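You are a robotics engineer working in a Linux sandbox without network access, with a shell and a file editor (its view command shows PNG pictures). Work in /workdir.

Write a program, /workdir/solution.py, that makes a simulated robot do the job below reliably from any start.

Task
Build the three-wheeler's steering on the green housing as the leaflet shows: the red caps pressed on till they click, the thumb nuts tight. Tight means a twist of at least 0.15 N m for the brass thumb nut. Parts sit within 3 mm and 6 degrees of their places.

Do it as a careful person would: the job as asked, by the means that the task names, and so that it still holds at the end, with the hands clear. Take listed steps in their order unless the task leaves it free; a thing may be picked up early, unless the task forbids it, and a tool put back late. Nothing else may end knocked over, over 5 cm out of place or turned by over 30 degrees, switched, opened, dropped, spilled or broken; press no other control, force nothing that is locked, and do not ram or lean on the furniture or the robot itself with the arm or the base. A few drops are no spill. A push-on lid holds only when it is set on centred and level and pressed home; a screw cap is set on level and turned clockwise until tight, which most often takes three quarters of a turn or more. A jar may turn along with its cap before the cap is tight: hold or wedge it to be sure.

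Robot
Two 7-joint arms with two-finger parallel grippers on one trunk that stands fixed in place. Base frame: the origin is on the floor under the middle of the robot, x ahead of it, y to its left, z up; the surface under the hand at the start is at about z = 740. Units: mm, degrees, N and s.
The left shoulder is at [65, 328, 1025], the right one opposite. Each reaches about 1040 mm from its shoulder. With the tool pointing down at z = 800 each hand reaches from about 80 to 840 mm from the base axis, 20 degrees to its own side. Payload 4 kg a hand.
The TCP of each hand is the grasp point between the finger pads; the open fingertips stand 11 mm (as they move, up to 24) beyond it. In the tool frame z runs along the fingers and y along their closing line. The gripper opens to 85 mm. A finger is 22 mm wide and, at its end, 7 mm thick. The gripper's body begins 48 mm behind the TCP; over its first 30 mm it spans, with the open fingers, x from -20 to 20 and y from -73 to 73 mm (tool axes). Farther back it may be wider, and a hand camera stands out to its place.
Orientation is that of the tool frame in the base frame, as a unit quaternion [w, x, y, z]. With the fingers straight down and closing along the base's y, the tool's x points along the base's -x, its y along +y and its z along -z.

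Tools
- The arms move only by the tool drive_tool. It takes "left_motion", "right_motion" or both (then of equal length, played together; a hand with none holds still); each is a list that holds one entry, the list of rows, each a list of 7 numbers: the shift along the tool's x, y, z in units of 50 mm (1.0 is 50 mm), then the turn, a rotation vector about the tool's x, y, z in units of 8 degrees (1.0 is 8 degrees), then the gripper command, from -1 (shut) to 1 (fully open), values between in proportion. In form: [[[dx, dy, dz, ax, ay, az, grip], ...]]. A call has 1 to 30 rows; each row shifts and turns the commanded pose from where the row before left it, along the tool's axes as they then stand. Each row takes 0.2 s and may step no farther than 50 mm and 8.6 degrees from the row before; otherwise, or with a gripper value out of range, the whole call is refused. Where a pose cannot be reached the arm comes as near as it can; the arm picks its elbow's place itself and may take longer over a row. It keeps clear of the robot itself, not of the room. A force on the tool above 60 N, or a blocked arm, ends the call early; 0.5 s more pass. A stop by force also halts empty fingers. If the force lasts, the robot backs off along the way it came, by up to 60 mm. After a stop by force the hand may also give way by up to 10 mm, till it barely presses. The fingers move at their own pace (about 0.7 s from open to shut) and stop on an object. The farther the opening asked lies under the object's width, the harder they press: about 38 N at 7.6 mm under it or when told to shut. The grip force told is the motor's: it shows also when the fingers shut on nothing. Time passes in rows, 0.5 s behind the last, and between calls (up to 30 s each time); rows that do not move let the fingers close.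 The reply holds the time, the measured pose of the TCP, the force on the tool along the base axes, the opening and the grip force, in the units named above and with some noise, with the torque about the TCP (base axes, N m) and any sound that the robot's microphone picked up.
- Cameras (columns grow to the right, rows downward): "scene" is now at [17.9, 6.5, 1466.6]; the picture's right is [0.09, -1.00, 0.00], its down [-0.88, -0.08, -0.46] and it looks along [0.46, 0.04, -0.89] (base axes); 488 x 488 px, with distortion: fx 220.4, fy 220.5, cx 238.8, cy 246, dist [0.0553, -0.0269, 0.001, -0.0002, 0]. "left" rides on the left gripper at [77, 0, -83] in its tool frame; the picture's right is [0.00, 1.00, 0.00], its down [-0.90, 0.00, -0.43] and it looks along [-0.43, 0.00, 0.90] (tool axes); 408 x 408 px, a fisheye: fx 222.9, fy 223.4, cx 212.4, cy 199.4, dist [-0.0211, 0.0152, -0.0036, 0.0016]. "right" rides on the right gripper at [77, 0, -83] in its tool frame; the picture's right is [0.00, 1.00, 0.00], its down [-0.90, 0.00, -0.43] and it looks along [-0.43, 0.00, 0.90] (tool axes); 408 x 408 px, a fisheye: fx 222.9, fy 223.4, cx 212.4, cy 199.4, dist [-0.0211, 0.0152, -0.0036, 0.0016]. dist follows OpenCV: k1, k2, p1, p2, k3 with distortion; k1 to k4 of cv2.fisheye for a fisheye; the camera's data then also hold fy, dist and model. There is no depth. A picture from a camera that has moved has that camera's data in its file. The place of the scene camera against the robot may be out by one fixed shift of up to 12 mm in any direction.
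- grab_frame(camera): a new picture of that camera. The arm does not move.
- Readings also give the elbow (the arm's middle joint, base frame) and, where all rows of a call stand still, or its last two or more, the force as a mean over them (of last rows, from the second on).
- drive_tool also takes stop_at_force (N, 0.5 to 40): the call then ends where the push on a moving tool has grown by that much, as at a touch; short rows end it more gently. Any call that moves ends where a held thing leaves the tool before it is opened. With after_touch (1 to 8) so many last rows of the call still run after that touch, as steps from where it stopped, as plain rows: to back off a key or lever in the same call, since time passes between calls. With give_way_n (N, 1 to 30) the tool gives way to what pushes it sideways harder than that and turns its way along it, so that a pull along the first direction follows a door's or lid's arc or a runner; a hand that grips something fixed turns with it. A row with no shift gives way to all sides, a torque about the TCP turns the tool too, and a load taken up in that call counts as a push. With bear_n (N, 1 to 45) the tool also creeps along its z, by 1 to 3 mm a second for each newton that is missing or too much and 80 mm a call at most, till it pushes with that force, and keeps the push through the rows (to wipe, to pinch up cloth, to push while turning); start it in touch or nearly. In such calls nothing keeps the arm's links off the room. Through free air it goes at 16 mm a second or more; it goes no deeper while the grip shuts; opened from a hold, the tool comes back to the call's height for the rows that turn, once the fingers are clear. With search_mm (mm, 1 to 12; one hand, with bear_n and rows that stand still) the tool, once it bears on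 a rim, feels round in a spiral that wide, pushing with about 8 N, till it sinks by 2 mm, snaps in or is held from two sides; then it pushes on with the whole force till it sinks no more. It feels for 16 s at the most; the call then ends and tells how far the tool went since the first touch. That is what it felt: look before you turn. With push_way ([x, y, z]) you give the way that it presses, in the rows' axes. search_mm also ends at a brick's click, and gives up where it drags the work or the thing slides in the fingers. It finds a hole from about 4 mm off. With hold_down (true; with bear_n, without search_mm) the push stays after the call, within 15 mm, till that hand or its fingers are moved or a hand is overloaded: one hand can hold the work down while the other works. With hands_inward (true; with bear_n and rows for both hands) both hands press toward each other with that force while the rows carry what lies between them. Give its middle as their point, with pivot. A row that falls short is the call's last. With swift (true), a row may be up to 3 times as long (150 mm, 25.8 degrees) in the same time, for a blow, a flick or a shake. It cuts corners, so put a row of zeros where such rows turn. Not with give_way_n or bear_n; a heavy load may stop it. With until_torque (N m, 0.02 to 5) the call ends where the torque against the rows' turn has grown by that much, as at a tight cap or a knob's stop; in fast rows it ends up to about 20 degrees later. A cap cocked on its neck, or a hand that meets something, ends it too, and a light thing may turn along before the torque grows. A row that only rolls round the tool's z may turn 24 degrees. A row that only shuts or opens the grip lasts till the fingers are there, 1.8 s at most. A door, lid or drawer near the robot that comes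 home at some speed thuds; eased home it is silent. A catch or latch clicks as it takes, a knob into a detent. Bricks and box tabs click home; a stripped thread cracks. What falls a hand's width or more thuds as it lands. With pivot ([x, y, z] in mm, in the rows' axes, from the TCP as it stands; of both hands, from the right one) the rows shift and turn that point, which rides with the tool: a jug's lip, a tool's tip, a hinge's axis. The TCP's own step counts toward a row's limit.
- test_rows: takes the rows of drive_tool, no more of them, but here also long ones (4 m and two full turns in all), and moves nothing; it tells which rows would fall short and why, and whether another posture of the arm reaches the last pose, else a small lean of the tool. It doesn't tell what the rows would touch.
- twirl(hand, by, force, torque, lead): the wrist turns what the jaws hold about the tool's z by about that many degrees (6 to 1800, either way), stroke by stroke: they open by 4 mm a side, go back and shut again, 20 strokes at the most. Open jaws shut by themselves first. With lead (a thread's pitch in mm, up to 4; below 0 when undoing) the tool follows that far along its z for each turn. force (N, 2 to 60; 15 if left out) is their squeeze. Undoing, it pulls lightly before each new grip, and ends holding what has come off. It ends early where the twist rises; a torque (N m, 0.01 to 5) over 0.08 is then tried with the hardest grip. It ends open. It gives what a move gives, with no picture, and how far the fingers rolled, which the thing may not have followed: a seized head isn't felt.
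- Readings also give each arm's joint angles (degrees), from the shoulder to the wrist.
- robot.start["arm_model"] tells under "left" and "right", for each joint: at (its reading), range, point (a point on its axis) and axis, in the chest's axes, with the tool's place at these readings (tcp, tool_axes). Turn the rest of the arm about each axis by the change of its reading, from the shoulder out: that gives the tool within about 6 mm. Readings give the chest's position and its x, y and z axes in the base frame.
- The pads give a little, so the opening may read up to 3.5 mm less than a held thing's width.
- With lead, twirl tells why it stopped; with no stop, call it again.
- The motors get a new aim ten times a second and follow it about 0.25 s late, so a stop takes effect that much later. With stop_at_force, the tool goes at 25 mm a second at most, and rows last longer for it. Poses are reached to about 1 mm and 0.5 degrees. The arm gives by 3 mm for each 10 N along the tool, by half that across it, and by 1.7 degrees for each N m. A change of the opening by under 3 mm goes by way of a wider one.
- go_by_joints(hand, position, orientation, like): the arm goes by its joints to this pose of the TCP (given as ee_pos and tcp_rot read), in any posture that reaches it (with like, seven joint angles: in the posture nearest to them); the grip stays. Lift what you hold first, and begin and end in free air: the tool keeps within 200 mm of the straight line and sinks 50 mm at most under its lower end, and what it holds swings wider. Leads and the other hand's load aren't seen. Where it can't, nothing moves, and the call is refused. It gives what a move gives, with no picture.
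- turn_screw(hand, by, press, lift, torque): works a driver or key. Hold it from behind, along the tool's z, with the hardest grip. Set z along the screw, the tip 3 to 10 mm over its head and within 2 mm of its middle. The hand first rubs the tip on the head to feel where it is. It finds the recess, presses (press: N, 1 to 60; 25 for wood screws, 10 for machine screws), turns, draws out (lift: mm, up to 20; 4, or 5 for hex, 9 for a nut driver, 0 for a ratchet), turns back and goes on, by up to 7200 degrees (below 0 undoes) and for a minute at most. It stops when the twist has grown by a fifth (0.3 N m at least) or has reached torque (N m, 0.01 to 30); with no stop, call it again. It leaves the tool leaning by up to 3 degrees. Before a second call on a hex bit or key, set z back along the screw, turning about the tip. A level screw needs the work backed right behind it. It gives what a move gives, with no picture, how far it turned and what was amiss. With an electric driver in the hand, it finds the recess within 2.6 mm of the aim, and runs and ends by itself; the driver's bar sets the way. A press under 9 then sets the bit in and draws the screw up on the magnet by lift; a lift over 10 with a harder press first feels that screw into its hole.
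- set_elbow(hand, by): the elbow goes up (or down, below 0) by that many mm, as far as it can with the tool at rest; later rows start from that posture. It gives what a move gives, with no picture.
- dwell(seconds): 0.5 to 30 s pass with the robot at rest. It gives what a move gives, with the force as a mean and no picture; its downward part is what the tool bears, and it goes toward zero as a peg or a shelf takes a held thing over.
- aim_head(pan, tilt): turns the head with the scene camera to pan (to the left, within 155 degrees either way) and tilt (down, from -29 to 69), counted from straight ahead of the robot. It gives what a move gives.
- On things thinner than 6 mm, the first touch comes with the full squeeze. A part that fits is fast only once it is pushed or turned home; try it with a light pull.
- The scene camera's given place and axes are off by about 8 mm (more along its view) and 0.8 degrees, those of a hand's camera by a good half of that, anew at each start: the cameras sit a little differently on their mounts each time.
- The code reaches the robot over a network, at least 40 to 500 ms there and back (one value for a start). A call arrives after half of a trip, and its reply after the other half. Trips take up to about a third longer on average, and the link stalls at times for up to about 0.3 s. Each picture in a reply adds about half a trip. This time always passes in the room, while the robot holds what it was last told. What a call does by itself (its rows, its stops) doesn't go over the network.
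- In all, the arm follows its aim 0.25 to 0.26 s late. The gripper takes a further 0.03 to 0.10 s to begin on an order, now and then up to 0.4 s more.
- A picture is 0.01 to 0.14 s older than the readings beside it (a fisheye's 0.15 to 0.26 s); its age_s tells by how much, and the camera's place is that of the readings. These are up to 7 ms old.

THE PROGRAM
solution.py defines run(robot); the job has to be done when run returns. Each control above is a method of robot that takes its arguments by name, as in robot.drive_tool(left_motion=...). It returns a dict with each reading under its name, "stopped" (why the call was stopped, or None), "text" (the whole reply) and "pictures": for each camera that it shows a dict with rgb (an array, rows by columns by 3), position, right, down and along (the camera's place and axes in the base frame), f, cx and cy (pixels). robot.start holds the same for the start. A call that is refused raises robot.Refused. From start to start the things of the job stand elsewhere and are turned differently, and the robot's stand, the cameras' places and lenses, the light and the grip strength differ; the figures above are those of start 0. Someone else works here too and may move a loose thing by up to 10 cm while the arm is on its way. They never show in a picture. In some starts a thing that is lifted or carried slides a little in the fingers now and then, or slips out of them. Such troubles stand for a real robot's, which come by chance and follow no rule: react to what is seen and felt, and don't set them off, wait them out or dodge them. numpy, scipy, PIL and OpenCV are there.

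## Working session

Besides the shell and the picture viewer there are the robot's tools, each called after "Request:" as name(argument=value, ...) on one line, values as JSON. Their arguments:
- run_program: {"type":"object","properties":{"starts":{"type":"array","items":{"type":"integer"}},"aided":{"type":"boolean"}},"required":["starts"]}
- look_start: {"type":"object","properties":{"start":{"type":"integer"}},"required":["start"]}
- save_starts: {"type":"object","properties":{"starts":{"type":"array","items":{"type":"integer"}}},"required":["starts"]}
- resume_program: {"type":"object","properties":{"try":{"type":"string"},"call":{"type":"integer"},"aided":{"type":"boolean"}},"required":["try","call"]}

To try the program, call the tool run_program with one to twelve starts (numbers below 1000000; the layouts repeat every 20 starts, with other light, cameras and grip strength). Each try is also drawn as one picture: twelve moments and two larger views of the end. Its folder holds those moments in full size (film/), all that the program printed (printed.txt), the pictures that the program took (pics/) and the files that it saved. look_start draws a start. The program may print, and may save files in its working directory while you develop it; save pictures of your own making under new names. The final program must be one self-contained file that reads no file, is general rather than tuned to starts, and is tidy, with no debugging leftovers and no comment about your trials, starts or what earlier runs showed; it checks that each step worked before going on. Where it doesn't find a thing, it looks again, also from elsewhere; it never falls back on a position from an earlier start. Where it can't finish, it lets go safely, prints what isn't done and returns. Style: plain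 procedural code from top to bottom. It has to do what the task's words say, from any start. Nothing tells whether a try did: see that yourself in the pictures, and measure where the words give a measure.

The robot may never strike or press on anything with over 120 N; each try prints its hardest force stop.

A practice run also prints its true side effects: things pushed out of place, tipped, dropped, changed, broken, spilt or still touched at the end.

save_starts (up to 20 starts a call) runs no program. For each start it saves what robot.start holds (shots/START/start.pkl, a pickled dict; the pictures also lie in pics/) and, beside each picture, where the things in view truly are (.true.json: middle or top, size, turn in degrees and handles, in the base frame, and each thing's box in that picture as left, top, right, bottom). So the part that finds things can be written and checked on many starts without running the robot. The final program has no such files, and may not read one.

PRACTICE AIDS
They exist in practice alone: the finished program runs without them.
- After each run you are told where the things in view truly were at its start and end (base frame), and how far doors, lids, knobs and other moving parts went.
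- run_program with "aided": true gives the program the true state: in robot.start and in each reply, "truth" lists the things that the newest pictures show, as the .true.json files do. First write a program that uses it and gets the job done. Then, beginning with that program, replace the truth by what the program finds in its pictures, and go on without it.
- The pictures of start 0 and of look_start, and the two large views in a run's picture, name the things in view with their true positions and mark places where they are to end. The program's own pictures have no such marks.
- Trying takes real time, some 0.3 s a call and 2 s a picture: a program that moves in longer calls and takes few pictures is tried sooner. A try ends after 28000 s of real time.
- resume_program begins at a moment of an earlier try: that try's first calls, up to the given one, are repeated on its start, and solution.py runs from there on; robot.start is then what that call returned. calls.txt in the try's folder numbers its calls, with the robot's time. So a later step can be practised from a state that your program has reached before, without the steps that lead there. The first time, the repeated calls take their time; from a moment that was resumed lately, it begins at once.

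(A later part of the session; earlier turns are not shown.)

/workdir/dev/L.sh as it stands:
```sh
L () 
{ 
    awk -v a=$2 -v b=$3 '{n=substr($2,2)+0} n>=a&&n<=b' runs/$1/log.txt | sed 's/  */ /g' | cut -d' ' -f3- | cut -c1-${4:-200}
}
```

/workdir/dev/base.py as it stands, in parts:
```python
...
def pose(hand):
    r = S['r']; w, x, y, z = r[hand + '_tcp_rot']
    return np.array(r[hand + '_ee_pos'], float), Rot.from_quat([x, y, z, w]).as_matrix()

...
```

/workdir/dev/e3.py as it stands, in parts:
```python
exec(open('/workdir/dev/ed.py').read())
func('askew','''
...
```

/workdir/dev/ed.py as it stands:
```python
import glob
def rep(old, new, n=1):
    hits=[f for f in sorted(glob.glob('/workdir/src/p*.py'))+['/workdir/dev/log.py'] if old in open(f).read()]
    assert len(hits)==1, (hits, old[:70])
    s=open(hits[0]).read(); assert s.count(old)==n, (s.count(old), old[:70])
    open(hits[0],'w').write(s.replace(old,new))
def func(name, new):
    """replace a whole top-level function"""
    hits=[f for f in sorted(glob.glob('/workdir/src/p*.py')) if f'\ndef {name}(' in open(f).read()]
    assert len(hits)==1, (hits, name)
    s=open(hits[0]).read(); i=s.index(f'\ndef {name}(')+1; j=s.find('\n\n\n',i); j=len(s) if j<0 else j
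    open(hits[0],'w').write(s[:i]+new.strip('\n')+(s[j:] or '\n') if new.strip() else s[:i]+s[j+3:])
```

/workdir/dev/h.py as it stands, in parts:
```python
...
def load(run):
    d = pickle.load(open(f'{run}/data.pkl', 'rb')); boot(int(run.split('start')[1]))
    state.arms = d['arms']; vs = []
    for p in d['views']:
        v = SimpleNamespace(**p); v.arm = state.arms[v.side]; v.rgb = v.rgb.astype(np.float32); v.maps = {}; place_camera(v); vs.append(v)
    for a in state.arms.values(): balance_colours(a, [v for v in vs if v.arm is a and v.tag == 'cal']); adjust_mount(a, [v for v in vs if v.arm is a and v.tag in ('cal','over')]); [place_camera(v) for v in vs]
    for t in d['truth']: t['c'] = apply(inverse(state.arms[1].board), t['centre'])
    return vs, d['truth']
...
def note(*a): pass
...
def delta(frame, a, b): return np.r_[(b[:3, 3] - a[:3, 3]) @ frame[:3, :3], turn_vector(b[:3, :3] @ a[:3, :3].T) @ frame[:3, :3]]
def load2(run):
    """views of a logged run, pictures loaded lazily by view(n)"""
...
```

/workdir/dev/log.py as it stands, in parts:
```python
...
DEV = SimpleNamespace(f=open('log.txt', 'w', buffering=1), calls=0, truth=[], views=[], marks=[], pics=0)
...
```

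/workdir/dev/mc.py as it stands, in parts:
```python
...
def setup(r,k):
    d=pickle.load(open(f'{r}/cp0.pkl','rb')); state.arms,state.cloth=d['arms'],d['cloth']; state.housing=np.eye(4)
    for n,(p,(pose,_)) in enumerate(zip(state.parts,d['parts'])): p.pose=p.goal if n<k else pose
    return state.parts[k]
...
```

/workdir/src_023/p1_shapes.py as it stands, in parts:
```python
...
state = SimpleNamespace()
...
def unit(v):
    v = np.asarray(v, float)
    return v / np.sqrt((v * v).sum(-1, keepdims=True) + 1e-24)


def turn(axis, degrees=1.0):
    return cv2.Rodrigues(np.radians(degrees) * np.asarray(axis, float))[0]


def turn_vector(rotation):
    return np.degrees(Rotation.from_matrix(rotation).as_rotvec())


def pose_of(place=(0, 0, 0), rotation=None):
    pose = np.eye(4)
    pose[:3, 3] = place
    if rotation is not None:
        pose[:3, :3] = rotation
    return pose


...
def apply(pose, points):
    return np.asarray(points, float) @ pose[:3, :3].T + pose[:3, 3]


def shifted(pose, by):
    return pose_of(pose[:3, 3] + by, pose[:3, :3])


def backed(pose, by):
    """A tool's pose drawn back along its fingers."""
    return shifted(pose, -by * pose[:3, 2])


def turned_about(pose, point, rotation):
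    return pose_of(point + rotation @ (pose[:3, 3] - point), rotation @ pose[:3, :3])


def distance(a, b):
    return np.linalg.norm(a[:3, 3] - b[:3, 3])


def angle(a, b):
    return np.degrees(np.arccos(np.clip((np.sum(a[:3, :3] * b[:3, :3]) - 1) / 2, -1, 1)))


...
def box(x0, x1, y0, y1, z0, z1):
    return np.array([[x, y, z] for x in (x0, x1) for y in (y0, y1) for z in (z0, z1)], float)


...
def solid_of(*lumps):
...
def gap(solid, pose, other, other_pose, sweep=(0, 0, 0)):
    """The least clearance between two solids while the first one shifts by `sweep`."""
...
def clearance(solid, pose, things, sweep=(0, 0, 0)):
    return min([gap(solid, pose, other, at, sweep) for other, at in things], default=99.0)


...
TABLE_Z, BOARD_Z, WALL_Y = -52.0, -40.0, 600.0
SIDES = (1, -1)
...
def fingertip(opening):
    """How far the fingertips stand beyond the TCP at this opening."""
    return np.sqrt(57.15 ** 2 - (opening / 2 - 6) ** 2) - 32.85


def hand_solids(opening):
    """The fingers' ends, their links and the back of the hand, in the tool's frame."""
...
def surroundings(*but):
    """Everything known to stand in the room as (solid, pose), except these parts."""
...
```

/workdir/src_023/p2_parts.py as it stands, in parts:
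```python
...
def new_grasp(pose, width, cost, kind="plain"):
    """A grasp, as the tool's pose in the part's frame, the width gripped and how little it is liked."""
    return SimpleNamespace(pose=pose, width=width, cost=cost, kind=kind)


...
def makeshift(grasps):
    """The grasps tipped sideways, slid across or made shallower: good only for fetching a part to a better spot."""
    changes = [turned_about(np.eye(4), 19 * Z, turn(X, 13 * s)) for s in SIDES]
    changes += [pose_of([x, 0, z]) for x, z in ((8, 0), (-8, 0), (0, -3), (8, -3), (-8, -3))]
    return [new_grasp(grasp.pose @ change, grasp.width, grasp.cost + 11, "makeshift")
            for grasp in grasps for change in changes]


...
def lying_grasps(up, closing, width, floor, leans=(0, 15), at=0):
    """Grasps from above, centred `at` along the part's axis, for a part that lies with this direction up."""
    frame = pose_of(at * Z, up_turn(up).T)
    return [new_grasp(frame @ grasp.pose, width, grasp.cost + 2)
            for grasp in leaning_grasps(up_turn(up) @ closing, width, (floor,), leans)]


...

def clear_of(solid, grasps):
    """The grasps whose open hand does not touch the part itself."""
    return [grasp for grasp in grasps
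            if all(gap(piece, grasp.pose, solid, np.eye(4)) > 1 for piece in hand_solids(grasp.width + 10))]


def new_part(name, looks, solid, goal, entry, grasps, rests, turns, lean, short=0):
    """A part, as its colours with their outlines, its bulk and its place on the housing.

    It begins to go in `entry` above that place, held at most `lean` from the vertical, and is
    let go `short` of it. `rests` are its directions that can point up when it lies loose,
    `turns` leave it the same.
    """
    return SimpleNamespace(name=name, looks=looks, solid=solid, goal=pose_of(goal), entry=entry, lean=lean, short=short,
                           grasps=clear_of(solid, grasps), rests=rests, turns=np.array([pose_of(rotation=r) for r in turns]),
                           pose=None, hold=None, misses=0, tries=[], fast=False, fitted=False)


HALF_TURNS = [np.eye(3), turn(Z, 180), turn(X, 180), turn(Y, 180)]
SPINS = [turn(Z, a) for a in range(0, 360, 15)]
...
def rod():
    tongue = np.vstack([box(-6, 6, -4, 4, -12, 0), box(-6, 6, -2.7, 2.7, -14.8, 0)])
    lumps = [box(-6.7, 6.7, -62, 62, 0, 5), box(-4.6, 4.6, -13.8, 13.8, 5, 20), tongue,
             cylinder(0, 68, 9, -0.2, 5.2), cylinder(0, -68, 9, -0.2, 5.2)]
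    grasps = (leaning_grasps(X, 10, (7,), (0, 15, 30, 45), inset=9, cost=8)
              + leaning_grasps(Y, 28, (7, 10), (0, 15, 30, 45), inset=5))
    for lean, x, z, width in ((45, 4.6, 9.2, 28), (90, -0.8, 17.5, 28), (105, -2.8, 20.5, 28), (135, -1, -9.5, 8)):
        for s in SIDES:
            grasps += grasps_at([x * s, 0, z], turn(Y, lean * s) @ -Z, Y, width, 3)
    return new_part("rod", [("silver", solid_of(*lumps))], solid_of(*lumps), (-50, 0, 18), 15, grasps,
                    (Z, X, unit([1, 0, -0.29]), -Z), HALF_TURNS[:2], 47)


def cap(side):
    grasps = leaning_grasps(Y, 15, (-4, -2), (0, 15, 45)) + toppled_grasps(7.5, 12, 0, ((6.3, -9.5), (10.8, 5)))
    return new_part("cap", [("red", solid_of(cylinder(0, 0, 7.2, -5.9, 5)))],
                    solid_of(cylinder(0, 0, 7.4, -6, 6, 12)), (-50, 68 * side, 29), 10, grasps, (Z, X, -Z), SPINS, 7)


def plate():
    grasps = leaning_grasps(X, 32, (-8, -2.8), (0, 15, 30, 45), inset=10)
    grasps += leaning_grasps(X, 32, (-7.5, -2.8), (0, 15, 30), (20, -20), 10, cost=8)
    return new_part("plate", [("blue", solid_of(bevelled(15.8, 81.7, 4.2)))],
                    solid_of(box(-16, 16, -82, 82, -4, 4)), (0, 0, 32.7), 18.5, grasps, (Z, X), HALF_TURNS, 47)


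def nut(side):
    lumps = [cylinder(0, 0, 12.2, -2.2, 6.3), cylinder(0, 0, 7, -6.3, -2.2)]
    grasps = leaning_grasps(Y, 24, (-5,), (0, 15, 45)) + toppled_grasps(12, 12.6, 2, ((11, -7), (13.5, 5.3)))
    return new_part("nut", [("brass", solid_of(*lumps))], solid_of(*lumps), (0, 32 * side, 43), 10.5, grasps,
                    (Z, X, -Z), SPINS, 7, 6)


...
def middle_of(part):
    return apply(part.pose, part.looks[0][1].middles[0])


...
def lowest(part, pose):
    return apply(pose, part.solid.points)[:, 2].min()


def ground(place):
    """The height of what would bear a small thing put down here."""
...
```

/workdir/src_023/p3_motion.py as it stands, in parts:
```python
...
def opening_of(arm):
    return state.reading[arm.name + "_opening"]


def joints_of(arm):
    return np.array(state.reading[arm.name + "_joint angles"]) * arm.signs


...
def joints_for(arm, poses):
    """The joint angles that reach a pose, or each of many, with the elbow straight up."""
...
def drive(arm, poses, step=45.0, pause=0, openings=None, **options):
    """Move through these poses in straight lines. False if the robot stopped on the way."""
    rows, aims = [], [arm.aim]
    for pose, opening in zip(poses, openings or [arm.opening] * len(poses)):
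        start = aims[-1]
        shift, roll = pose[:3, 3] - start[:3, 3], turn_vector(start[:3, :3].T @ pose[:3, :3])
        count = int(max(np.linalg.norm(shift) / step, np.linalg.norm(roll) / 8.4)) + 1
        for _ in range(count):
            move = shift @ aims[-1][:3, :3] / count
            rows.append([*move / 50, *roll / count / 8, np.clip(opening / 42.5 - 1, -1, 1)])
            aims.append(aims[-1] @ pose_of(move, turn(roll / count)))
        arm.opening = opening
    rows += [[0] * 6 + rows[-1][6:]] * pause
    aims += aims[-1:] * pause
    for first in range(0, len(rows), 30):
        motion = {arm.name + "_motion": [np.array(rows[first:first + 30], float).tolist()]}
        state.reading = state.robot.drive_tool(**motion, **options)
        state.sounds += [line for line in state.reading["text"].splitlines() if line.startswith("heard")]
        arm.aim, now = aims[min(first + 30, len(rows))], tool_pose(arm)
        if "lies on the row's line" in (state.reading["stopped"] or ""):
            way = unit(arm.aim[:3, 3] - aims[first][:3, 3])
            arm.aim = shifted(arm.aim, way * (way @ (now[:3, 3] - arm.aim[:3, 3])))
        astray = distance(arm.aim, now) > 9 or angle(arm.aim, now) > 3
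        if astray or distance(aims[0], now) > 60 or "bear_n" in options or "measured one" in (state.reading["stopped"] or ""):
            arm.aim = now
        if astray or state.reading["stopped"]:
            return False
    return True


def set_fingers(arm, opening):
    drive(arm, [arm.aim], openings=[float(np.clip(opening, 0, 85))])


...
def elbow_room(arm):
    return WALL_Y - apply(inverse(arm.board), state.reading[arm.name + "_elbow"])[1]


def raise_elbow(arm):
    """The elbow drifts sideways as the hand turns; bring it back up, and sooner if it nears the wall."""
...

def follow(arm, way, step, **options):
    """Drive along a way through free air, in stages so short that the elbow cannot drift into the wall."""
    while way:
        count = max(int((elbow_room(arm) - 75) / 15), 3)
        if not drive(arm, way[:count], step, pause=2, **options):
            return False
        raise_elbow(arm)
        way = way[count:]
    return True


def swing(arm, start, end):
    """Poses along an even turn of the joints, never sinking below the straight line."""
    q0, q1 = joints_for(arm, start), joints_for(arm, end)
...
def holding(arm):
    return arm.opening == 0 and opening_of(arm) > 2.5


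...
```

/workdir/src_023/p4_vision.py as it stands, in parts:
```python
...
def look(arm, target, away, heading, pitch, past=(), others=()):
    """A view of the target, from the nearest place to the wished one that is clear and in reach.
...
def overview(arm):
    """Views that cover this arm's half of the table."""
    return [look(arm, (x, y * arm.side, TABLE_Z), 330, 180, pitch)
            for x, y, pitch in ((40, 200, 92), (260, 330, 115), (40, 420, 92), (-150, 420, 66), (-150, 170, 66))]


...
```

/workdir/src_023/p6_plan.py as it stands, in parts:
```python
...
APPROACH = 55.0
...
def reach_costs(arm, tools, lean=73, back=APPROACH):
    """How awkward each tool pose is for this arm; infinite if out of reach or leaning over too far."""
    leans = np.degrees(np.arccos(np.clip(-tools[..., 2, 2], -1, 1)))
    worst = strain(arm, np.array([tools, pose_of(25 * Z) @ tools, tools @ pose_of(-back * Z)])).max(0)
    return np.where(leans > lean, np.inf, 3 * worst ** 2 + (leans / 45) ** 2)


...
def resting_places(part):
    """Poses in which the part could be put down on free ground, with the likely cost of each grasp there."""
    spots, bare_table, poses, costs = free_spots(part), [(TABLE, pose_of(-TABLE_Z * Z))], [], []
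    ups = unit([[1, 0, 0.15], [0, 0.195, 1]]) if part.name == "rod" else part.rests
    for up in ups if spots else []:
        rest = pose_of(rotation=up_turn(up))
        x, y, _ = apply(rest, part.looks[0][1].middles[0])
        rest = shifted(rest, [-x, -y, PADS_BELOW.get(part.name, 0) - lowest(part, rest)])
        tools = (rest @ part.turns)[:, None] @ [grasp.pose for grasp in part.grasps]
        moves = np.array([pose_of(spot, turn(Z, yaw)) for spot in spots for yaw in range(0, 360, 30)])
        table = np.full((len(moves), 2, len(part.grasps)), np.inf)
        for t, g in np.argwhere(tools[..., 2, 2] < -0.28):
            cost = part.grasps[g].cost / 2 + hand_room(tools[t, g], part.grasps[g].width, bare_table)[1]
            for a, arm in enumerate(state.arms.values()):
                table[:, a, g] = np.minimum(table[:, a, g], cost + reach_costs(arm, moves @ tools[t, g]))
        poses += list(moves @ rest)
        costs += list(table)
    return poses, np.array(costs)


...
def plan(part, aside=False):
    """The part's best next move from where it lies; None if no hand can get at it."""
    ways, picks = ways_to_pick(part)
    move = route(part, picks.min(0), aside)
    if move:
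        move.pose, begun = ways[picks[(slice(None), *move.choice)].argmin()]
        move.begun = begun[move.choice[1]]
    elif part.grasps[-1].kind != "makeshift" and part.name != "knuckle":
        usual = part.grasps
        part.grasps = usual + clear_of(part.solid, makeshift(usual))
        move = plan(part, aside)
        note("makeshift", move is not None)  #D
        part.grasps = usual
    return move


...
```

```bash
cd /workdir && export OMP_NUM_THREADS=1 OPENBLAS_NUM_THREADS=1 && python3 - <<'E'
exec(open('dev/ed.py').read())
rep("(260, 330, 115)","(230, 340, 92)")
rep('''        astray = distance(arm.aim, now) > 9 or angle(arm.aim, now) > 3
''','''        astray = distance(arm.aim, now) > 9 or angle(arm.aim, now) > 3
        if astray and not options and not state.reading["stopped"]: note("ASTRAY:", delta(np.eye(4), arm.aim, now), len(rows), joints_of(arm), state.reading["text"].splitlines()[0][:200])  #D
''')
func('follow','''def follow(arm, way, step, **options):
    """Drive along a way through free air, in stages so short that the elbow cannot drift into the wall.

    False if the robot stops, or if the wrist has swung through its straight posture.
    """
    while way and joints_of(arm)[5] > 0:
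        count = max(int((elbow_room(arm) - 75) / 15), 3)
        if not drive(arm, way[:count], step, pause=2, **options):
            return False
        raise_elbow(arm)
        way = way[count:]
    return joints_of(arm)[5] > 0
''')
E
cat > dev/c20.py <<'E'
exec(open('/workdir/dev/h.py').read())
for r in sys.argv[1:]:
    load2(r)
    for p in state.parts: p.pose=None
    state.cloth=[solid_of(box(-400, 400, -600, 600, TABLE_Z, 55))]
    def travel(arm,pose): print(r,arm.name,pose[:3,3].round(),pose[:3,2],joints_for(arm,pose).round())
    take_view=lambda arm:None
    for arm in state.arms.values(): look(arm,(230,340*arm.side,TABLE_Z),330,180,92)
E
python3 dev/c20.py 023_start100 023_start101 023_start109 023_start105; source dev/L.sh; L 023_start101 478 545 200 | grep -v "housing\|elbow"
```

```text
023_start100 left [181. 340. 167.] [ 0.49 -0.   -0.87] [14. 49.  0. 55. -9. 48. 18.]
023_start100 right [ 181. -340.  167.] [ 0.49 -0.   -0.87] [12. 48.  0. 56. -8. 47. 16.]
023_start101 left [181. 340. 167.] [ 0.49 -0.   -0.87] [ 4. 55.  0. 43. -2. 53.  5.]
023_start101 right [ 181. -340.  167.] [ 0.49 -0.   -0.87] [ 2. 55.  0. 43. -1. 53.  3.]
023_start109 left [181. 340. 167.] [ 0.49 -0.   -0.87] [-6. 39. -0. 74.  4. 38. -8.]
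023_start109 right [ 181. -340.  167.] [ 0.49 -0.   -0.87] [ -8.  40.  -0.  73.   6.  38. -11.]
023_start105 left [181. 340. 167.] [ 0.49 -0.   -0.87] [ 5. 39.  0. 74. -4. 38.  7.]
023_start105 right [ 181. -340.  167.] [ 0.49 -0.   -0.87] [ 3. 39.  0. 74. -2. 38.  4.]
#479 recheck 0.79 86.26 [ 0.3 -0.1 0. ]
#488 gripped 32.70 32 [-1.3 -0.2 -0.5]
#490 hold 0.95 153.13 [-1.5 -0.5 2.5 -0.8 -0.1 0.7] slid 0.95 152.72 [-1.5 -0.5 2.6 -0.7 -0.1 0.7]
#490 REPLAN True (3.90 False)
#491 ! drive_tool [] stopped in row 10 (right hand): the held thing left the tool; the commanded pose is now th [0.5, 0.1, 0.4] [-0.5, 1.4, 0.6]
#491 TRAVEL FAILED [-209.5 -92.8 12.6] [-0.2 -0.2 -0.9] 298.13 146.44 [18.3 63.7 1.4 23.6 6.9 83. 75.2] [ 35.6 54.4 0. 69.5 -3.8 76.1 -51.8]
#491 LOST
#493 ===== plate 0.00
#509 examined plate [ 117.9 -106.9 -26.6] True
#509 examined plate [ 65.2 -80.9 5. ] True
#509 ? plate [ 117.6 -107. -25.9] tilt 0 [ 0. -0. 1.]
#509 makeshift True
#509 MOVE left 32 makeshift cost 17.80 stand 0 tool [ 0.2 -0.5 -0.8] rest ([-215. -100. -36.] [0. 0. 1.])
#514 recheck 0.78 81.45 [ 0.3 -0.5 0. ]
#521 gripped 33.30 32 [-0.7 -0.6 -0.1]
#523 hold 0.95 143.10 [-0.7 0.9 1. 0.6 -0.3 -0.5] slid 0.95 143.01 [-0.6 0.9 1. 0.6 -0.3 -0.5]
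#523 REPLAN True (4.22 False)
#525 set down [-214. -100.5 -45.5] 2.44
#527 ===== plate 0.00
#534 examined plate [-214. -100.5 -45.5] True
#534 ? plate [-213.4 -100.3 -48.3] tilt 0 [-0. -0. 1.]
#534 MOVE left 32 plain cost 0.62 stand 0 tool [ 0. 0. -1.] rest None
#543 recheck 0.97 144.89 [0.4 0.8 0. ]
```

```bash
cd /workdir && source dev/L.sh; L 023_start117 470 560 200 | grep -v "housing\|elbow"; echo; L 023_start102 735 790 200 | grep -v "housing\|elbow"; grep -A12 "===== plate" runs/02[23]*/log.txt runs/019*/log.txt | grep gripped | sed 's/  */ /g' | awk '{print $1,$5,$7,$8,$9,$10}' | sed 's/runs.//; s/.log.txt-[0-9.]*//' | paste - - -
```

```text
#474 sits 0.91 49.08 [-0.7 0.5 0.2 1.5 0.3 -1.8]
#474 ? cap [-51.3 -66.6 29.2] tilt 1 [-0. 0. 1.]
#474 checkpoint 10
#474 ===== plate 0.00
#480 examined plate [ 139.2 -104.6 -26.1] True
#480 ? plate [ 139.7 -104.9 -26. ] tilt 0 [ 0. -0. 1.]
#480 MOVE right 32 plain cost 5.19 stand 0 tool [ 0. 0.7 -0.7] rest None
#484 recheck 0.97 133.58 [ 0.1 -0.2 0. ]
#491 gripped 32.10 32 [ 0.2 -0.1 1.4]
#493 hold 0.58 29.65 [ -1.4 -0.2 -0.3 -0.9 -11.6 0.6] slid 0.97 108.44 [-10.4 1.2 10.3 0.9 0.1 0.6]
#493 REPLAN False (1.00 True)
#494 ! drive_tool [] stopped in row 1 (right hand): the held thing left the tool; the commanded pose is now the [-0.9, -0.2, 0.3] [-0.4, 1.1, -0.9]
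#494 TRAVEL FAILED [ -1.9 -8.1 100.8] [ 0. 0.7 -0.7] 192.65 1.45 [ 0.7 82.9 40.1 22.6 5.5 72.1 -86.4] [ 18.5 52.5 0. 70.2 55. 53.9 -104. ]
#494 LOST
#503 ? plate [ 139.2 -103.5 -16.7] tilt 1 [-0. 0. 1.]
#503 ===== plate 0.00
#511 examined plate [ 139.2 -103.5 -16.7] True
#511 ? plate [ 140.9 -104.6 -25.8] tilt 0 [-0. -0. 1.]
#511 MOVE right 32 plain cost 5.11 stand 0 tool [ 0. 0.7 -0.7] rest None
#515 recheck 0.97 131.96 [-0.1 -0.4 0. ]
#524 gripped 31.90 32 [ 1.6 -1.7 0.8]
#525 LOST
#536 ? plate [ 141.2 -103.5 -0.8] tilt 0 [-0. 0. 1.]
#536 ===== plate 0.00
#542 examined plate [ 141.2 -103.5 -0.8] True
#542 ? plate [ 140.3 -103.2 -25.7] tilt 0 [-0. -0. 1.]
#542 MOVE right 32 plain cost 5.12 stand 0 tool [ 0. 0.7 -0.7] rest None
#546 recheck 0.96 131.12 [ 0.1 -0.3 0. ]
#554 gripped 32.00 32 [ 0.3 -1. 0.6]
#556 hold 0.89 89.67 [-0.2 0.3 0.4 -0.3 0.2 -0.1] slid 0.90 90.68 [-0.6 0.3 0.8 -0.3 0.6 -0.2]
#558 hold 0.93 95.53 [-0.3 0. -0.6 0.1 0.7 -0.1] slid 0.93 95.64 [-0.1 0. -0.5 0.1 0.5 -0.1]

#738 sits 0.85 45.94 [-0.4 -0.7 -0.2 1.1 -0.7 0.7]
#738 ? cap [-49.9 -69.6 28.8] tilt 1 [0. 0. 1.]
#738 checkpoint 10
#738 ===== plate 0.00
#744 examined plate [ 139.4 -104.8 -26.1] True
#744 ? plate [ 139.6 -105. -25.9] tilt 0 [ 0. -0. 1.]
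#744 MOVE right 32 plain cost 3.09 stand 0 tool [ 0. 0.5 -0.9] rest None
#748 recheck 0.96 142.74 [ 0.2 -0.4 0. ]
#756 gripped 31.90 32 [-0.1 -0.2 0.5]
#757 ! drive_tool [] stopped in row 6 (right hand): the held thing left the tool; the commanded pose is now the [0.2, 1.0, 0.4] [0.2, -0.4, 0.2]
#757 LOST
#766 ? plate [ 140.1 -105.2 -2. ] tilt 0 [-0. -0. 1.]
#766 ===== plate 0.00
#773 examined plate [ 140.1 -105.2 -2. ] True
#773 ? plate [ 141.4 -104.7 -26.1] tilt 0 [-0. -0. 1.]
#773 MOVE right 32 plain cost 3.44 stand 0 tool [ 0. 0.5 -0.9] rest None
#777 recheck 0.99 151.48 [ 0.2 -0. 0. ]
#780 gripped 32.00 32 [-0.1 0.1 0.2]
#782 hold 0.91 112.46 [ 0.3 0.4 0.5 0.3 -0.1 -0. ] slid 0.91 113.08 [ 0.1 0.4 0.6 0.3 0.1 -0.1]
#786 hold 0.85 100.55 [ 0.2 -0.1 0.1 -0.5 -0.1 -0.3] slid 0.85 99.97 [ 0.2 -0.1 0. -0.7 -0.1 -0.4]
#788 lowered [ 0.3 0.2 0.2 -0.1 0. -0.1] [0.0, -0.8, -0.2] True
022_start43 32.20 [1. 0.5 3. ]	022_start46 32.00 [-0. 0. 0.4] 	022_start47 32.00 [-1. 0.5 -0.3] 
022_start48 32.00 [-0.2 -0.1 -0.3] 	022_start54 32.10 [-1. -0.6 -0.3] 	022_start55 32.20 [ 2.5 0.6 -0.1]
022_start57 32.00 [0.4 0.1 0.5] 	022_start58 32.00 [0. 0.2 0.5] 	022_start60 32.00 [ 1.1 -0.1 0.6]
022_start61 33.30 [-0. 1.9 0.6] 	022_start61 31.50 [-1. 0.1 0.2] 	022_start62 32.20 [ 0.2 0.4 -0.5]
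022_start65 31.90 [2.2 0.9 0.1] 	023_start100 32.00 [-0.9 -1. 0.2] 	023_start101 32.70 [-1.3 -0.2 -0.5] 
023_start101 33.30 [-0.7 -0.6 -0.1] 	023_start101 31.90 [-1.4 -0.4 -0.7] 	023_start102 31.90 [-0.1 -0.2 0.5] 
023_start102 32.00 [-0.1 0.1 0.2] 	023_start103 32.00 [-1.1 0.5 0.7] 	023_start104 32.20 [ 0.8 -0.4 0.1]
023_start105 31.90 [ 0. -0. -0.1]	023_start108 31.80 [-0.7 -0.1 0.2] 	023_start109 32.10 [ 0.3 -0.7 0.2]
023_start110 32.10 [-0.3 -0.4 1. ]	023_start111 31.70 [ 1.2 -0.4 -0.	023_start116 32.10 [-0.2 1.5 -0.1] 
023_start117 32.10 [ 0.2 -0.1 1.4]	023_start117 31.90 [ 1.6 -1.7 0.8]	023_start117 32.00 [ 0.3 -1. 0.6]
019_start40 31.70 [-0.9 1.7 1.8] 	019_start40 32.10 [-0.4 1.9 -0.6] 	019_start41 33.00 [ 1.1 -0.1 -0.1]
019_start41 32.10 [-0.1 -1.2 -0.4] 	019_start44 32.00 [0.2 0.6 1.5] 	019_start45 32.00 [ 1.1 -0.5 0.4]
019_start49 32.90 [-0.4 0.3 0.6] 	019_start50 32.00 [0.3 0. 0.4] 	019_start51 31.90 [-0.2 -0.7 0.4] 
019_start52 31.90 [-0. 0.5 -1. ]	019_start53 31.90 [ 0.7 -0.3 0.2]	019_start56 31.70 [-1.2 -0.1 1.2] 
019_start59 32.10 [1. 0.2 0.5] 		
```

```bash
cd /workdir && export OMP_NUM_THREADS=1 OPENBLAS_NUM_THREADS=1 && python3 - <<'E'
exec(open('dev/ed.py').read())
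func('makeshift','''def makeshift(part):
    """The part's spare grasps, and all tipped sideways, slid across or made shallower: good only for fetching it."""
    changes = [turned_about(np.eye(4), 19 * Z, turn(X, tip)) for tip in (0, 13, -13)]
    changes += [pose_of([x, 0, z]) for x, z in ((8, 0), (-8, 0), (0, -3), (8, -3), (-8, -3))]
    return clear_of(part.solid, [new_grasp(grasp.pose @ change, grasp.width, grasp.cost + 11 - 2 * (k == 0), "makeshift")
                                 for grasps, count in ((part.grasps, 8), (part.spare, 3)) for grasp in grasps
                                 for k, change in enumerate(changes[:count])])
''')
rep('''        part.grasps = usual + clear_of(part.solid, makeshift(usual))''','''        part.grasps = usual + makeshift(part)''')
rep('''def new_part(name, looks, solid, goal, entry, grasps, rests, turns, lean, short=0):''','''def new_part(name, looks, solid, goal, entry, grasps, rests, turns, lean, short=0, spare=()):''')
rep('''    `turns` leave it the same.
''','''    `turns` leave it the same. The `spare` grasps are for getting it out of a tight spot.
''')
rep('''                           pose=None, hold=None, misses=0,''','''                           spare=spare, pose=None, hold=None, misses=0,''')
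rep('''def clear_of(solid, grasps):''','''def low_grasps(radius, height, waist):
    """Grasps that reach a round part from low down, as under an overhang."""
    ways = ((Z, Y, 2 * radius, 0), (-Z, Y, 2 * radius, 0), (X, Y, 2 * radius, waist), (X, Z, height, 0))
    return [grasp for up, closing, width, at in ways for grasp in lying_grasps(up, closing, width, -4.6, (30, 45, 58, 68), at)]


def clear_of(solid, grasps):''')
rep('''(-50, 68 * side, 29), 10, grasps, (Z, X, -Z), SPINS, 7)''','''(-50, 68 * side, 29), 10, grasps,
                    (Z, X, -Z), SPINS, 7, spare=low_grasps(7.5, 12, 0))''')
rep('''(Z, X, -Z), SPINS, 7, 6)''','''(Z, X, -Z), SPINS, 7, 6, low_grasps(12, 12.6, 2))''')
rep('''    return new_part("rod", [("silver", solid_of(*lumps))], solid_of(*lumps), (-50, 0, 18), 15, grasps,
                    (Z, X, unit([1, 0, -0.29]), -Z), HALF_TURNS[:2], 47)''','''    bar = (lying_grasps(Z, X, 13.4, -3, (0, 30), 2.5) + lying_grasps(-Z, X, 13.4, -3, (0, 30), 2.5)
           + lying_grasps(X, Z, 5, -2.5, (0, 30), 2.5))
    return new_part("rod", [("silver", solid_of(*lumps))], solid_of(*lumps), (-50, 0, 18), 15, grasps,
                    (Z, X, unit([1, 0, -0.29]), -Z), HALF_TURNS[:2], 47, spare=slid_along(bar, (28, 45)))''')
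rep('''(0, 0, 32.7), 18.5, grasps, (Z, X), HALF_TURNS, 47)''','''(0, 0, 32.7), 18.5, grasps,
                    (Z, X), HALF_TURNS, 47, spare=slid_along(spare, (0, 40, 68)))''')
rep('''    return new_part("plate",''','''    spare = lying_grasps(Z, X, 32, -2.8, (0, 25, 45)) + lying_grasps(X, Z, 8, 4, (0, 30))
    return new_part("plate",''')
rep('''def low_grasps(''','''def slid_along(grasps, offsets):
    return [new_grasp(shifted(grasp.pose, y * Y), grasp.width, grasp.cost + abs(y) / 20)
            for grasp in grasps for y in sorted({s * y for y in offsets for s in SIDES})]


def low_grasps(''')
rep('''unit([[1, 0, 0.15], [0, 0.195, 1]])''','''unit([[1, 0, 0.15], [0, 0.195, 1], [0, 0.23, -1]])''')
E
cat > dev/mc2.py <<'E'
import sys; A=sys.argv; sys.argv=['', 'drop','0','0']
exec(open('/workdir/dev/mc.py').read())
bad=[x for f in ('drop','start') for x in pickle.load(open(f'/workdir/dev/mc_{f}.pkl','rb')) if x[3] is None]
for n,(r,k,q,_,_) in enumerate(bad):
    p=setup(r,k); p.pose=q
    if p.name not in A[1].split(','): continue
    t=time.time(); m=plan(p)
    print(n,p.name,q[:3,3].round(),q[2,:3].round(1),m and (round(m.cost,1),(m.pose@m.grasp.pose)[:3,2].round(1)),round(time.time()-t),flush=True)
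E
(timeout 575 python3 dev/mc2.py rod,plate,block,cap > /tmp/a.txt & timeout 575 python3 dev/mc2.py nut > /tmp/b.txt; wait); cat /tmp/a.txt /tmp/b.txt | sed 's/np.float64//; s/array//; s/  */ /g'
```

```text
0 rod [ 36. 154. -30.] [ 1. 0. -0.3] ((25.6), ([ 0.3, 0. , -1. ])) 3
1 cap [-42. -90. -34.] [ 0. 0. -1.] None 6
4 plate [ 66. -63. -36.] [0. 0. 1.] None 5
8 rod [ 59. 128. -17.] [ 0. 0.2 -1. ] ((49.4), ([ 0.1, -0.2, -1. ])) 3
9 cap [-48. 114. -34.] [ 0. 0. -1.] None 6
10 rod [ 73. 130. -30.] [ 1. 0. -0.3] ((26.4), ([-0. , 0.6, -0.8])) 3
11 rod [ 94. 139. -17.] [ 0. 0.2 -1. ] ((48.6), ([ 0.1, 0.2, -1. ])) 3
14 cap [-33. -89. -33.] [1. 0. 0.] None 5
15 cap [-13. -51. 6.] [0. 0. 1.] None 16
16 rod [ 28. 142. -17.] [ 0. 0.2 -1. ] ((46.5), ([-0.1, -0.7, -0.7])) 3
18 cap [-71. -37. 6.] [ 0. 0. -1.] None 8
19 rod [ 55. 218. -17.] [ 0. 0.2 -1. ] ((44.3), ([ 0.5, -0.5, -0.7])) 3
20 cap [-38. 106. -34.] [ 0. 0. -1.] None 6
21 plate [104. -28. -36.] [0. 0. 1.] ((18.9), ([ 0., 0., -1.])) 7
22 rod [ -4. 91. -25.] [0. 0.2 1. ] None 3
23 plate [ 74. -49. -36.] [0. 0. 1.] None 5
24 rod [-67. 123. -30.] [ 1. 0. -0.3] ((25.6), ([ 0.2, 0.2, -1. ])) 3
26 rod [-9. 2. 22.] [ 0. 0.2 -1. ] ((46.4), ([-0.2, -0.1, -1. ])) 3
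27 cap [-64. -89. -34.] [0. 0. 1.] None 11
28 cap [-75. -72. -34.] [0. 0. 1.] None 11
30 cap [ 19. -59. 7.] [1. 0. 0.] ((28.3), ([-0.2, 0.1, -1. ])) 20
33 rod [ 81. 114. -30.] [ 1. 0. -0.3] ((23.7), ([ 0.3, 0. , -1. ])) 3
37 rod [ 21. 190. -17.] [ 0. 0.2 -1. ] ((44.4), ([ 0.5, -0.5, -0.7])) 3
38 rod [ 54. 132. -17.] [ 0. 0.2 -1. ] ((51.9), ([ 0. , 0.2, -1. ])) 3
39 rod [28. 12. 22.] [ 0. 0.2 -1. ] ((44.3), ([ 0.7, 0.1, -0.7])) 3
40 cap [-33. 42. 6.] [0. 0. 1.] None 15
41 plate [ 80. -49. -36.] [0. 0. 1.] None 3
42 cap [ -5. 85. -34.] [ 0. 0. -1.] None 6
43 cap [ -7. 95. -33.] [1. 0. 0.] None 4
44 cap [-42. -85. -34.] [ 0. 0. -1.] None 7
46 plate [ 31. -93. -36.] [0. 0. 1.] ((18.3), ([ 0., 0., -1.])) 6
48 cap [-45. 121. -33.] [1. 0. 0.] None 4
50 cap [-48. 112. -34.] [0. 0. 1.] None 10
52 rod [-158. 56. -29.] [ 0. 0.2 -1. ] ((51.1), ([ 0.2, 0.2, -1. ])) 3
53 block [219. 455. -44.] [0. 0. 1.] None 5
54 rod [-35. 224. -17.] [ 0. 0.2 -1. ] ((50.6), ([ 0.1, 0.2, -1. ])) 3
2 nut [-5. 7. 6.] [ 0. 0. -1.] None 7
3 nut [-15. 25. 12.] [1. 0. 0.] None 4
5 nut [-19. 41. 6.] [ 0. 0. -1.] None 9
6 nut [-28. -83. -28.] [1. 0. 0.] None 4
7 nut [ -8. -14. 12.] [1. 0. 0.] None 5
12 nut [22. 79. 6.] [ 0. 0. -1.] None 7
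13 nut [ -9. 91. -34.] [0. 0. 1.] None 6
17 nut [ 5. -14. 12.] [1. 0. 0.] None 4
25 nut [13. 14. 6.] [ 0. 0. -1.] None 6
29 nut [-32. -91. -28.] [1. 0. 0.] None 4
31 nut [-30. -88. -34.] [ 0. 0. -1.] None 6
32 nut [-43. -90. -34.] [ 0. 0. -1.] None 6
34 nut [-57. 101. -34.] [ 0. 0. -1.] None 5
35 nut [ 7. -1. 12.] [1. 0. 0.] None 4
36 nut [-13. -20. 12.] [1. 0. 0.] None 5
45 nut [-16. 21. 12.] [1. 0. 0.] None 4
47 nut [-22. 83. 6.] [ 0. 0. -1.] None 8
49 nut [-45. 104. -34.] [0. 0. 1.] None 7
51 nut [ -5. 88. -28.] [1. 0. 0.] None 4
```

```bash
cd /workdir && export OMP_NUM_THREADS=1 OPENBLAS_NUM_THREADS=1 && cat > dev/mc3.py <<'E'
import sys; A=sys.argv; sys.argv=['', 'drop','0','0']
exec(open('/workdir/dev/mc.py').read())
bad=[x for f in ('drop','start') for x in pickle.load(open(f'/workdir/dev/mc_{f}.pkl','rb')) if x[3] is None]
def nm(s):
    for k,v in globals().items():
        if v is s and k.isupper(): return k
    return next((p.name for p in state.parts if p.solid is s),'cloth')
for n in map(int,A[1:]):
    r,k,q,_,_=bad[n]; p=setup(r,k); p.pose=q; th=surroundings(p); rows=[]
    for pose in q@p.turns:
        for g in makeshift(p):
            t=pose@g.pose
            if t[2,2]>-.29: continue
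            rc=min(reach_costs(a,t) for a in state.arms.values())
            f,l,b=hand_solids(g.width+5.5); way=-APPROACH*t[:3,2]
            c=min((gap(s,t,*thing,way)-m,w,nm(thing[0])) for s,m,w in ((f,0,'f'),(l,1.5,'l'),(b,6,'b')) for thing in th)
            rows.append((c,float(rc),t[:3,2],t[:3,1]))
    rows.sort(key=lambda x:-x[0][0]); print(n,p.name,q[:3,3].round(),'clear',sum(x[0][0]>.3 for x in rows))
    for x in rows[:2]+[x for x in rows if np.isfinite(x[1])][:3]: print('  ',round(x[0][0],1),x[0][1:],round(x[1],1),x[2],x[3])
E
(timeout 575 python3 dev/mc3.py 27 28 1 > /tmp/a.txt & timeout 575 python3 dev/mc3.py 34 9 47 > /tmp/b.txt; wait); cat /tmp/a.txt /tmp/b.txt
```

```text
27 cap [-64. -89. -34.] clear 62
   4.4 ('f', 'BOARD') inf [ 0.62  0.34 -0.71] [-0.48  0.88  0.  ]
   4.4 ('f', 'BOARD') inf [ 0.62  0.34 -0.71] [ 0.48 -0.88  0.  ]
   -2.0 ('f', 'DECK') 0.7 [ 0.25  0.06 -0.97] [-0.23  0.97  0.  ]
   -2.0 ('f', 'DECK') 0.7 [ 0.25  0.06 -0.97] [ 0.23 -0.97  0.  ]
   -2.0 ('f', 'DECK') 0.7 [ 0.25  0.06 -0.97] [ 0.23 -0.97  0.  ]
28 cap [-75. -72. -34.] clear 0
   0.1 ('f', 'BOARD') inf [ 0.48  0.52 -0.71] [ 0.74 -0.67  0.  ]
   0.1 ('f', 'BOARD') inf [ 0.48  0.52 -0.71] [-0.74  0.67  0.  ]
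   -4.0 ('f', 'BOARD') 1.1 [ 0.22  0.14 -0.97] [ 0.54 -0.84  0.  ]
   -4.0 ('f', 'BOARD') 1.1 [ 0.22  0.14 -0.97] [-0.54  0.84  0.  ]
   -4.0 ('f', 'BOARD') 1.1 [ 0.22  0.14 -0.97] [-0.54  0.84  0.  ]
1 cap [-42. -90. -34.] clear 0
   0.1 ('f', 'BOARD') inf [ 0.85  0.37 -0.37] [ 0.37 -0.93 -0.08]
   0.1 ('f', 'BOARD') inf [ 0.85  0.37 -0.37] [ 0.37 -0.93 -0.08]
   -8.0 ('l', 'knuckle') 0.1 [ 0.22  0.04 -0.97] [-0.96 -0.16 -0.22]
   -8.0 ('l', 'knuckle') 0.4 [ 0.22  0.04 -0.97] [0.96 0.16 0.22]
   -8.0 ('l', 'knuckle') 0.4 [ 0.22  0.04 -0.97] [0.96 0.16 0.22]
34 nut [-57. 101. -34.] clear 20
   2.3 ('f', 'DECK') inf [ 0.68 -0.2  -0.71] [-0.28 -0.96  0.  ]
   2.3 ('f', 'DECK') inf [ 0.68 -0.2  -0.71] [ 0.28  0.96 -0.  ]
   -2.3 ('f', 'BOARD') 3.8 [ 0.34 -0.62 -0.71] [-0.88 -0.48 -0.  ]
   -2.3 ('f', 'BOARD') 1.0 [ 0.34 -0.62 -0.71] [0.88 0.48 0.  ]
   -2.5 ('l', 'knuckle') 2.1 [ 0.4  -0.35 -0.84] [ 0.39  0.9  -0.19]
9 cap [-48. 114. -34.] clear 18
   3.2 ('f', 'BOARD') inf [ 0.7  -0.12 -0.71] [-0.16 -0.99 -0.  ]
   3.2 ('f', 'BOARD') inf [ 0.7  -0.12 -0.71] [0.16 0.99 0.  ]
   -1.5 ('f', 'BOARD') 2.7 [ 0.39 -0.61 -0.69] [-0.74 -0.65  0.16]
   -1.5 ('f', 'BOARD') 1.8 [ 0.39 -0.61 -0.69] [ 0.74  0.65 -0.16]
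   -1.8 ('f', 'knuckle') 1.6 [ 0.35 -0.41 -0.84] [-0.51 -0.84  0.19]
47 nut [-22.  83.   6.] clear 0
   -5.9 ('f', 'knuckle') 0.6 [ 0.51  0.18 -0.84] [-0.02  0.98  0.19]
   -5.9 ('f', 'knuckle') 0.6 [ 0.51  0.18 -0.84] [-0.02  0.98  0.19]
   -5.9 ('f', 'knuckle') 0.6 [ 0.51  0.18 -0.84] [-0.02  0.98  0.19]
   -5.9 ('f', 'knuckle') 0.6 [ 0.51  0.18 -0.84] [-0.02  0.98  0.19]
   -5.9 ('f', 'knuckle') 0.6 [ 0.51  0.18 -0.84] [ 0.02 -0.98 -0.19]
```

```bash
cd /workdir && export OMP_NUM_THREADS=1 OPENBLAS_NUM_THREADS=1 && python3 - <<'E'
exec(open('dev/ed.py').read())
func('low_grasps','')
rep(''', 10, grasps,
                    (Z, X, -Z), SPINS, 7, spare=low_grasps(7.5, 12, 0))''',''', 10, grasps, (Z, X, -Z), SPINS, 7)''')
rep(''', low_grasps(12, 12.6, 2))''',')')
s=open('src/p6_plan.py').read()
s+='''def plan_push(part):
    """How to slide the part toward open ground with closed fingers: the hand, its pose and its shift, or None."""
    things, middle, hand = surroundings(part), middle_of(part), hand_solids(0)
    column = solid_of(box(0, 0, 0, 0, 25, 90))
    ways = [0 * X] + [turn(Z, a) @ X * far for far in (16, 32) for a in range(0, 360, 20)]
    rooms = [clearance(column, pose_of(middle + way), things) for way in ways]
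    leans = [0 * X] + [turn(Z, a) @ X * lean for lean in (20, 40, 55) for a in range(0, 360, 30)]
    tools = [backed(pose_of(middle, turn(lean) @ turn(Z, yaw) @ turn(Y, 180)), fingertip(0))
             for lean in leans for yaw in range(0, 360, 30)]
    tools = [shifted(tool, (lowest(part, part.pose) + 1.5 - apply(tool, hand[0].points)[:, 2].min()) * Z) for tool in tools]
    tools = [(arm, tool) for tool in tools for arm in state.arms.values() if reach_costs(arm, tool) < 4]
    for room, way in sorted(zip(rooms, ways), key=lambda pair: -pair[0]):
        if room < rooms[0] + 3 or clearance(part.solid, shifted(part.pose, 2 * Z), things, way) < -1.5:
            continue
        for arm, tool in tools:
            while gap(hand[0], tool, part.solid, part.pose, -APPROACH * tool[:3, 2]) < 1:
                tool = shifted(tool, -2.5 * unit(way))
            sweeps = [(tool, way)] + [(pose, -APPROACH * tool[:3, 2]) for pose in (tool, shifted(tool, way))]
            if all(clearance(solid, pose, things, sweep) > margin
                   for solid, margin in zip(hand, (0.3, 1.8, 6)) for pose, sweep in sweeps):
                return arm, tool, way
    return None


'''
open('src/p6_plan.py','w').write(s)
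E
cat > dev/mc4.py <<'E'
import sys; A=sys.argv; sys.argv=['', 'drop','0','0']
exec(open('/workdir/dev/mc.py').read())
bad=[x for f in ('drop','start') for x in pickle.load(open(f'/workdir/dev/mc_{f}.pkl','rb')) if x[3] is None]
for n in map(int,A[1:]):
    r,k,q,_,_=bad[n]; p=setup(r,k); p.pose=q; t=time.time(); out=[]
    for it in range(3):
        m=plan_push(p)
        if not m: out.append('NONE'); break
        p.pose=shifted(p.pose,m[2]*.9); p.pose=shifted(p.pose,(ground(middle_of(p))-lowest(p,p.pose))*Z*(ground(middle_of(p))<lowest(p,p.pose))); out.append(str(m[2][:2].round())+str(m[1][:3,2].round(1)))
        if plan(p): out.append('OK'); break
    print(n,p.name,q[:3,3].round(),*out,round(time.time()-t),flush=True)
E
(timeout 575 python3 dev/mc4.py 1 4 9 14 15 18 20 22 23 27 28 40 41 44 48 50 53 > /tmp/a.txt & timeout 575 python3 dev/mc4.py 2 3 5 6 12 17 25 29 31 32 34 36 45 47 49 > /tmp/b.txt; wait); cat /tmp/a.txt /tmp/b.txt | sed 's/  */ /g'
```

```text
1 cap [-42. -90. -34.] NONE 5
4 plate [ 66. -63. -36.] [ -8. -14.][-0. 0. -1.] NONE 17
9 cap [-48. 114. -34.] [ 6. 32.][ 0.4 -0.7 -0.6] OK 6
14 cap [-33. -89. -33.] NONE 3
15 cap [-13. -51. 6.] NONE 4
18 cap [-71. -37. 6.] NONE 3
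20 cap [-38. 106. -34.] [ 8. -14.][ 0.8 -0. -0.6] NONE 14
22 rod [ -4. 91. -25.] [-15. 5.][-0.3 -0.2 -0.9] NONE 3
23 plate [ 74. -49. -36.] NONE 3
27 cap [-64. -89. -34.] NONE 6
28 cap [-75. -72. -34.] NONE 12
40 cap [-33. 42. 6.] NONE 2
41 plate [ 80. -49. -36.] [-16. -28.][-0. 0.3 -0.9] NONE 6
44 cap [-42. -85. -34.] NONE 8
48 cap [-45. 121. -33.] [ 6. 32.][ 0.4 -0.7 -0.6] OK 5
50 cap [-48. 112. -34.] [ -8. -14.][ 0.4 -0.7 -0.6] NONE 20
53 block [219. 455. -44.] NONE 1
2 nut [-5. 7. 6.] NONE 7
3 nut [-15. 25. 12.] NONE 5
5 nut [-19. 41. 6.] NONE 4
6 nut [-28. -83. -28.] NONE 6
12 nut [22. 79. 6.] [-8. 14.][-0.2 0.3 -0.9] NONE 14
17 nut [ 5. -14. 12.] NONE 7
25 nut [13. 14. 6.] NONE 10
29 nut [-32. -91. -28.] NONE 4
31 nut [-30. -88. -34.] NONE 4
32 nut [-43. -90. -34.] [15. -5.][ 0.6 0.3 -0.8] NONE 11
34 nut [-57. 101. -34.] NONE 7
36 nut [-13. -20. 12.] NONE 6
45 nut [-16. 21. 12.] NONE 7
47 nut [-22. 83. 6.] NONE 3
49 nut [-45. 104. -34.] [ 12. -10.][ 0.6 0.3 -0.8] NONE 13
```

```bash
cd /workdir && export OMP_NUM_THREADS=1 OPENBLAS_NUM_THREADS=1 && cat > dev/c21.py <<'E'
exec(open('/workdir/dev/h.py').read())
for r in ('023_start103','023_start101','023_start109'):
    load2(r)
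    if r.endswith('3'): print(state.robot.start['arm_model']['left']['range'],state.arms[1].links)
    for side in (1,-1):
      for w in ([.7,-.15,-.7],[.62,-.34,-.71],[.85,-.37,-.37]):
        w=unit(w)*[1,side,1]; y=unit(np.cross(Z,w)); 
        for arm in state.arms.values():
            t=pose_of(np.array([-55,95*side,-34])-20*w,np.array([np.cross(-y,w),-y,w]).T)
            print(r[-3:],side,w,arm.name,joints_for(arm,t).round(),t[2,0].round(1),apply(arm.board,t[:3,3]-arm.links[2]*w).round()) if arm.side==side or w[2]<-.5 and abs(w[1])<.2 else 0
E
python3 dev/c21.py
```

```text
[[-175.0, 175.0], [-126.0, 126.0], [-175.0, 175.0], [2.0, 145.0], [-175.0, 175.0], [-117.0, 117.0], [-175.0, 175.0]] [420.79 314.37 309.5 ]
103 1 [ 0.7  -0.15 -0.7 ] left [-22.  50.  -0. 141. 171.  57. 178.] 0.7 [301. 230. 988.]
103 1 [ 0.7  -0.15 -0.7 ] right [ 67.  65.   0.  68. -59.  55. 119.] 0.7 [301. 230. 988.]
103 1 [ 0.62 -0.34 -0.71] left [  -8.   49.   -0.  140. -162.   53. -176.] 0.7 [327. 293. 991.]
103 1 [ 0.85 -0.37 -0.37] left [  -8.   79.   -0.  145. -165.  111. -168.] 0.9 [251. 303. 880.]
103 -1 [ 0.7   0.15 -0.7 ] left [ -58.   53.   -0.  104.   86.   42. -148.] 0.7 [301. -58. 988.]
103 -1 [ 0.7   0.15 -0.7 ] right [  48.   49.    0.  123. -138.   39.  172.] 0.7 [301. -58. 988.]
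103 -1 [ 0.62  0.34 -0.71] right [  38.   48.    0.  127. -170.   40.  179.] 0.7 [ 327. -121.  991.]
103 -1 [ 0.85  0.37 -0.37] right [  46.   70.    0.  133. -159.   89. -172.] 0.9 [ 251. -131.  880.]
101 1 [ 0.7  -0.15 -0.7 ] left [ -24.   50.   -0.  121.  166.   36. -177.] 0.7 [400. 180. 988.]
101 1 [ 0.7  -0.15 -0.7 ] right [ 56.  65.   0.  67. -63.  48. 113.] 0.7 [401. 181. 988.]
101 1 [ 0.62 -0.34 -0.71] left [ -13.   49.   -0.  120. -161.   35.  175.] 0.7 [427. 242. 991.]
101 1 [ 0.85 -0.37 -0.37] left [ -15.   68.   -0.  128. -172.   85. -178.] 0.9 [350. 253. 879.]
101 -1 [ 0.7   0.15 -0.7 ] left [ -52.   60.   -0.   83.   74.   42. -125.] 0.7 [ 401. -109.  988.]
101 -1 [ 0.7   0.15 -0.7 ] right [  33.   51.    0.  114. -151.   32.  170.] 0.7 [ 401. -108.  988.]
101 -1 [ 0.62  0.34 -0.71] right [  23.   50.    0.  116.  173.   31. -177.] 0.7 [ 427. -170.  991.]
101 -1 [ 0.85  0.37 -0.37] right [  27.   67.    0.  124. -177.   79. -179.] 0.9 [ 351. -181.  880.]
109 1 [ 0.7  -0.15 -0.7 ] left [ -46.   49.   -0.  126.  143.   41. -176.] 0.7 [301.  80. 987.]
109 1 [ 0.7  -0.15 -0.7 ] right [ 60.  54.   0. 100. -82.  43. 144.] 0.7 [301.  80. 988.]
109 1 [ 0.62 -0.34 -0.71] left [ -35.   48.   -0.  130.  173.   43. -180.] 0.7 [327. 143. 991.]
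109 1 [ 0.85 -0.37 -0.37] left [-43.  71.  -0. 135. 162.  93. 172.] 0.9 [251. 153. 879.]
109 -1 [ 0.7   0.15 -0.7 ] left [ -66.   63.   -0.   74.   62.   52. -122.] 0.7 [ 301. -208.  987.]
109 -1 [ 0.7   0.15 -0.7 ] right [  27.   50.    0.  140. -167.   55. -177.] 0.7 [ 301. -208.  988.]
109 -1 [ 0.62  0.34 -0.71] right [ 13.  49.   0. 139. 166.  52. 177.] 0.7 [ 328. -271.  991.]
109 -1 [ 0.85  0.37 -0.37] right [ 14.  79.   0. 145. 171. 111. 173.] 0.9 [ 251. -281.  879.]
```

```bash
cd /workdir && export OMP_NUM_THREADS=1 OPENBLAS_NUM_THREADS=1 && python3 - <<'E'
exec(open('dev/ed.py').read())
s=open('src/p6_plan.py').read(); i=s.index('def plan_push'); open('dev/push.py','w').write(s[i:]); open('src/p6_plan.py','w').write(s[:i])
E
cat > dev/t_slip2.py <<'E'

_travel, _follow = travel, follow
DEV.rng = None; DEV.dropped = []; DEV.cut = None
QUOTA = dict(cap=2, nut=2, rod=2, plate=1)
def travel(arm, goal, held=None):
    if DEV.rng is None: DEV.rng = np.random.default_rng(int(np.sum(state.robot.start['pictures']['scene']['rgb'])))
    DEV.cut = None
    if held and np.hypot(*(goal @ held.hold)[:2, 3]) < 100:
        n = sum(held is p for p in DEV.dropped)
        if n < QUOTA.get(held.name, DEV.rng.random() < 0.2):
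            DEV.dropped.append(held); DEV.cut = held, arm
    return _travel(arm, goal, held)
def follow(arm, way, step, **o):
    if not DEV.cut or DEV.cut[1] is not arm: return _follow(arm, way, step, **o)
    held, DEV.cut = DEV.cut[0], None
    k = int(DEV.rng.integers(max(len(way) // 4, 1), len(way))); u = DEV.rng.random(); a, b = way[k - 1], way[k]
    end = pose_of(a[:3, 3] + u * (b - a)[:3, 3], turn(u * turn_vector(b[:3, :3] @ a[:3, :3].T)) @ a[:3, :3])
    _follow(arm, way[:k] + [end], step, **o)
    if holding(arm):
        note("TEST: drop", held.name, (end @ held.hold)[:3, 3])
        set_fingers(arm, opening_of(arm) + (20 if held.name == 'knuckle' else 6)); set_fingers(arm, 0)
    return False
E
./build.sh dev dev/t_slip2.py
```

```text
2027 solution.py
unused: {'copy', 'os'}
```

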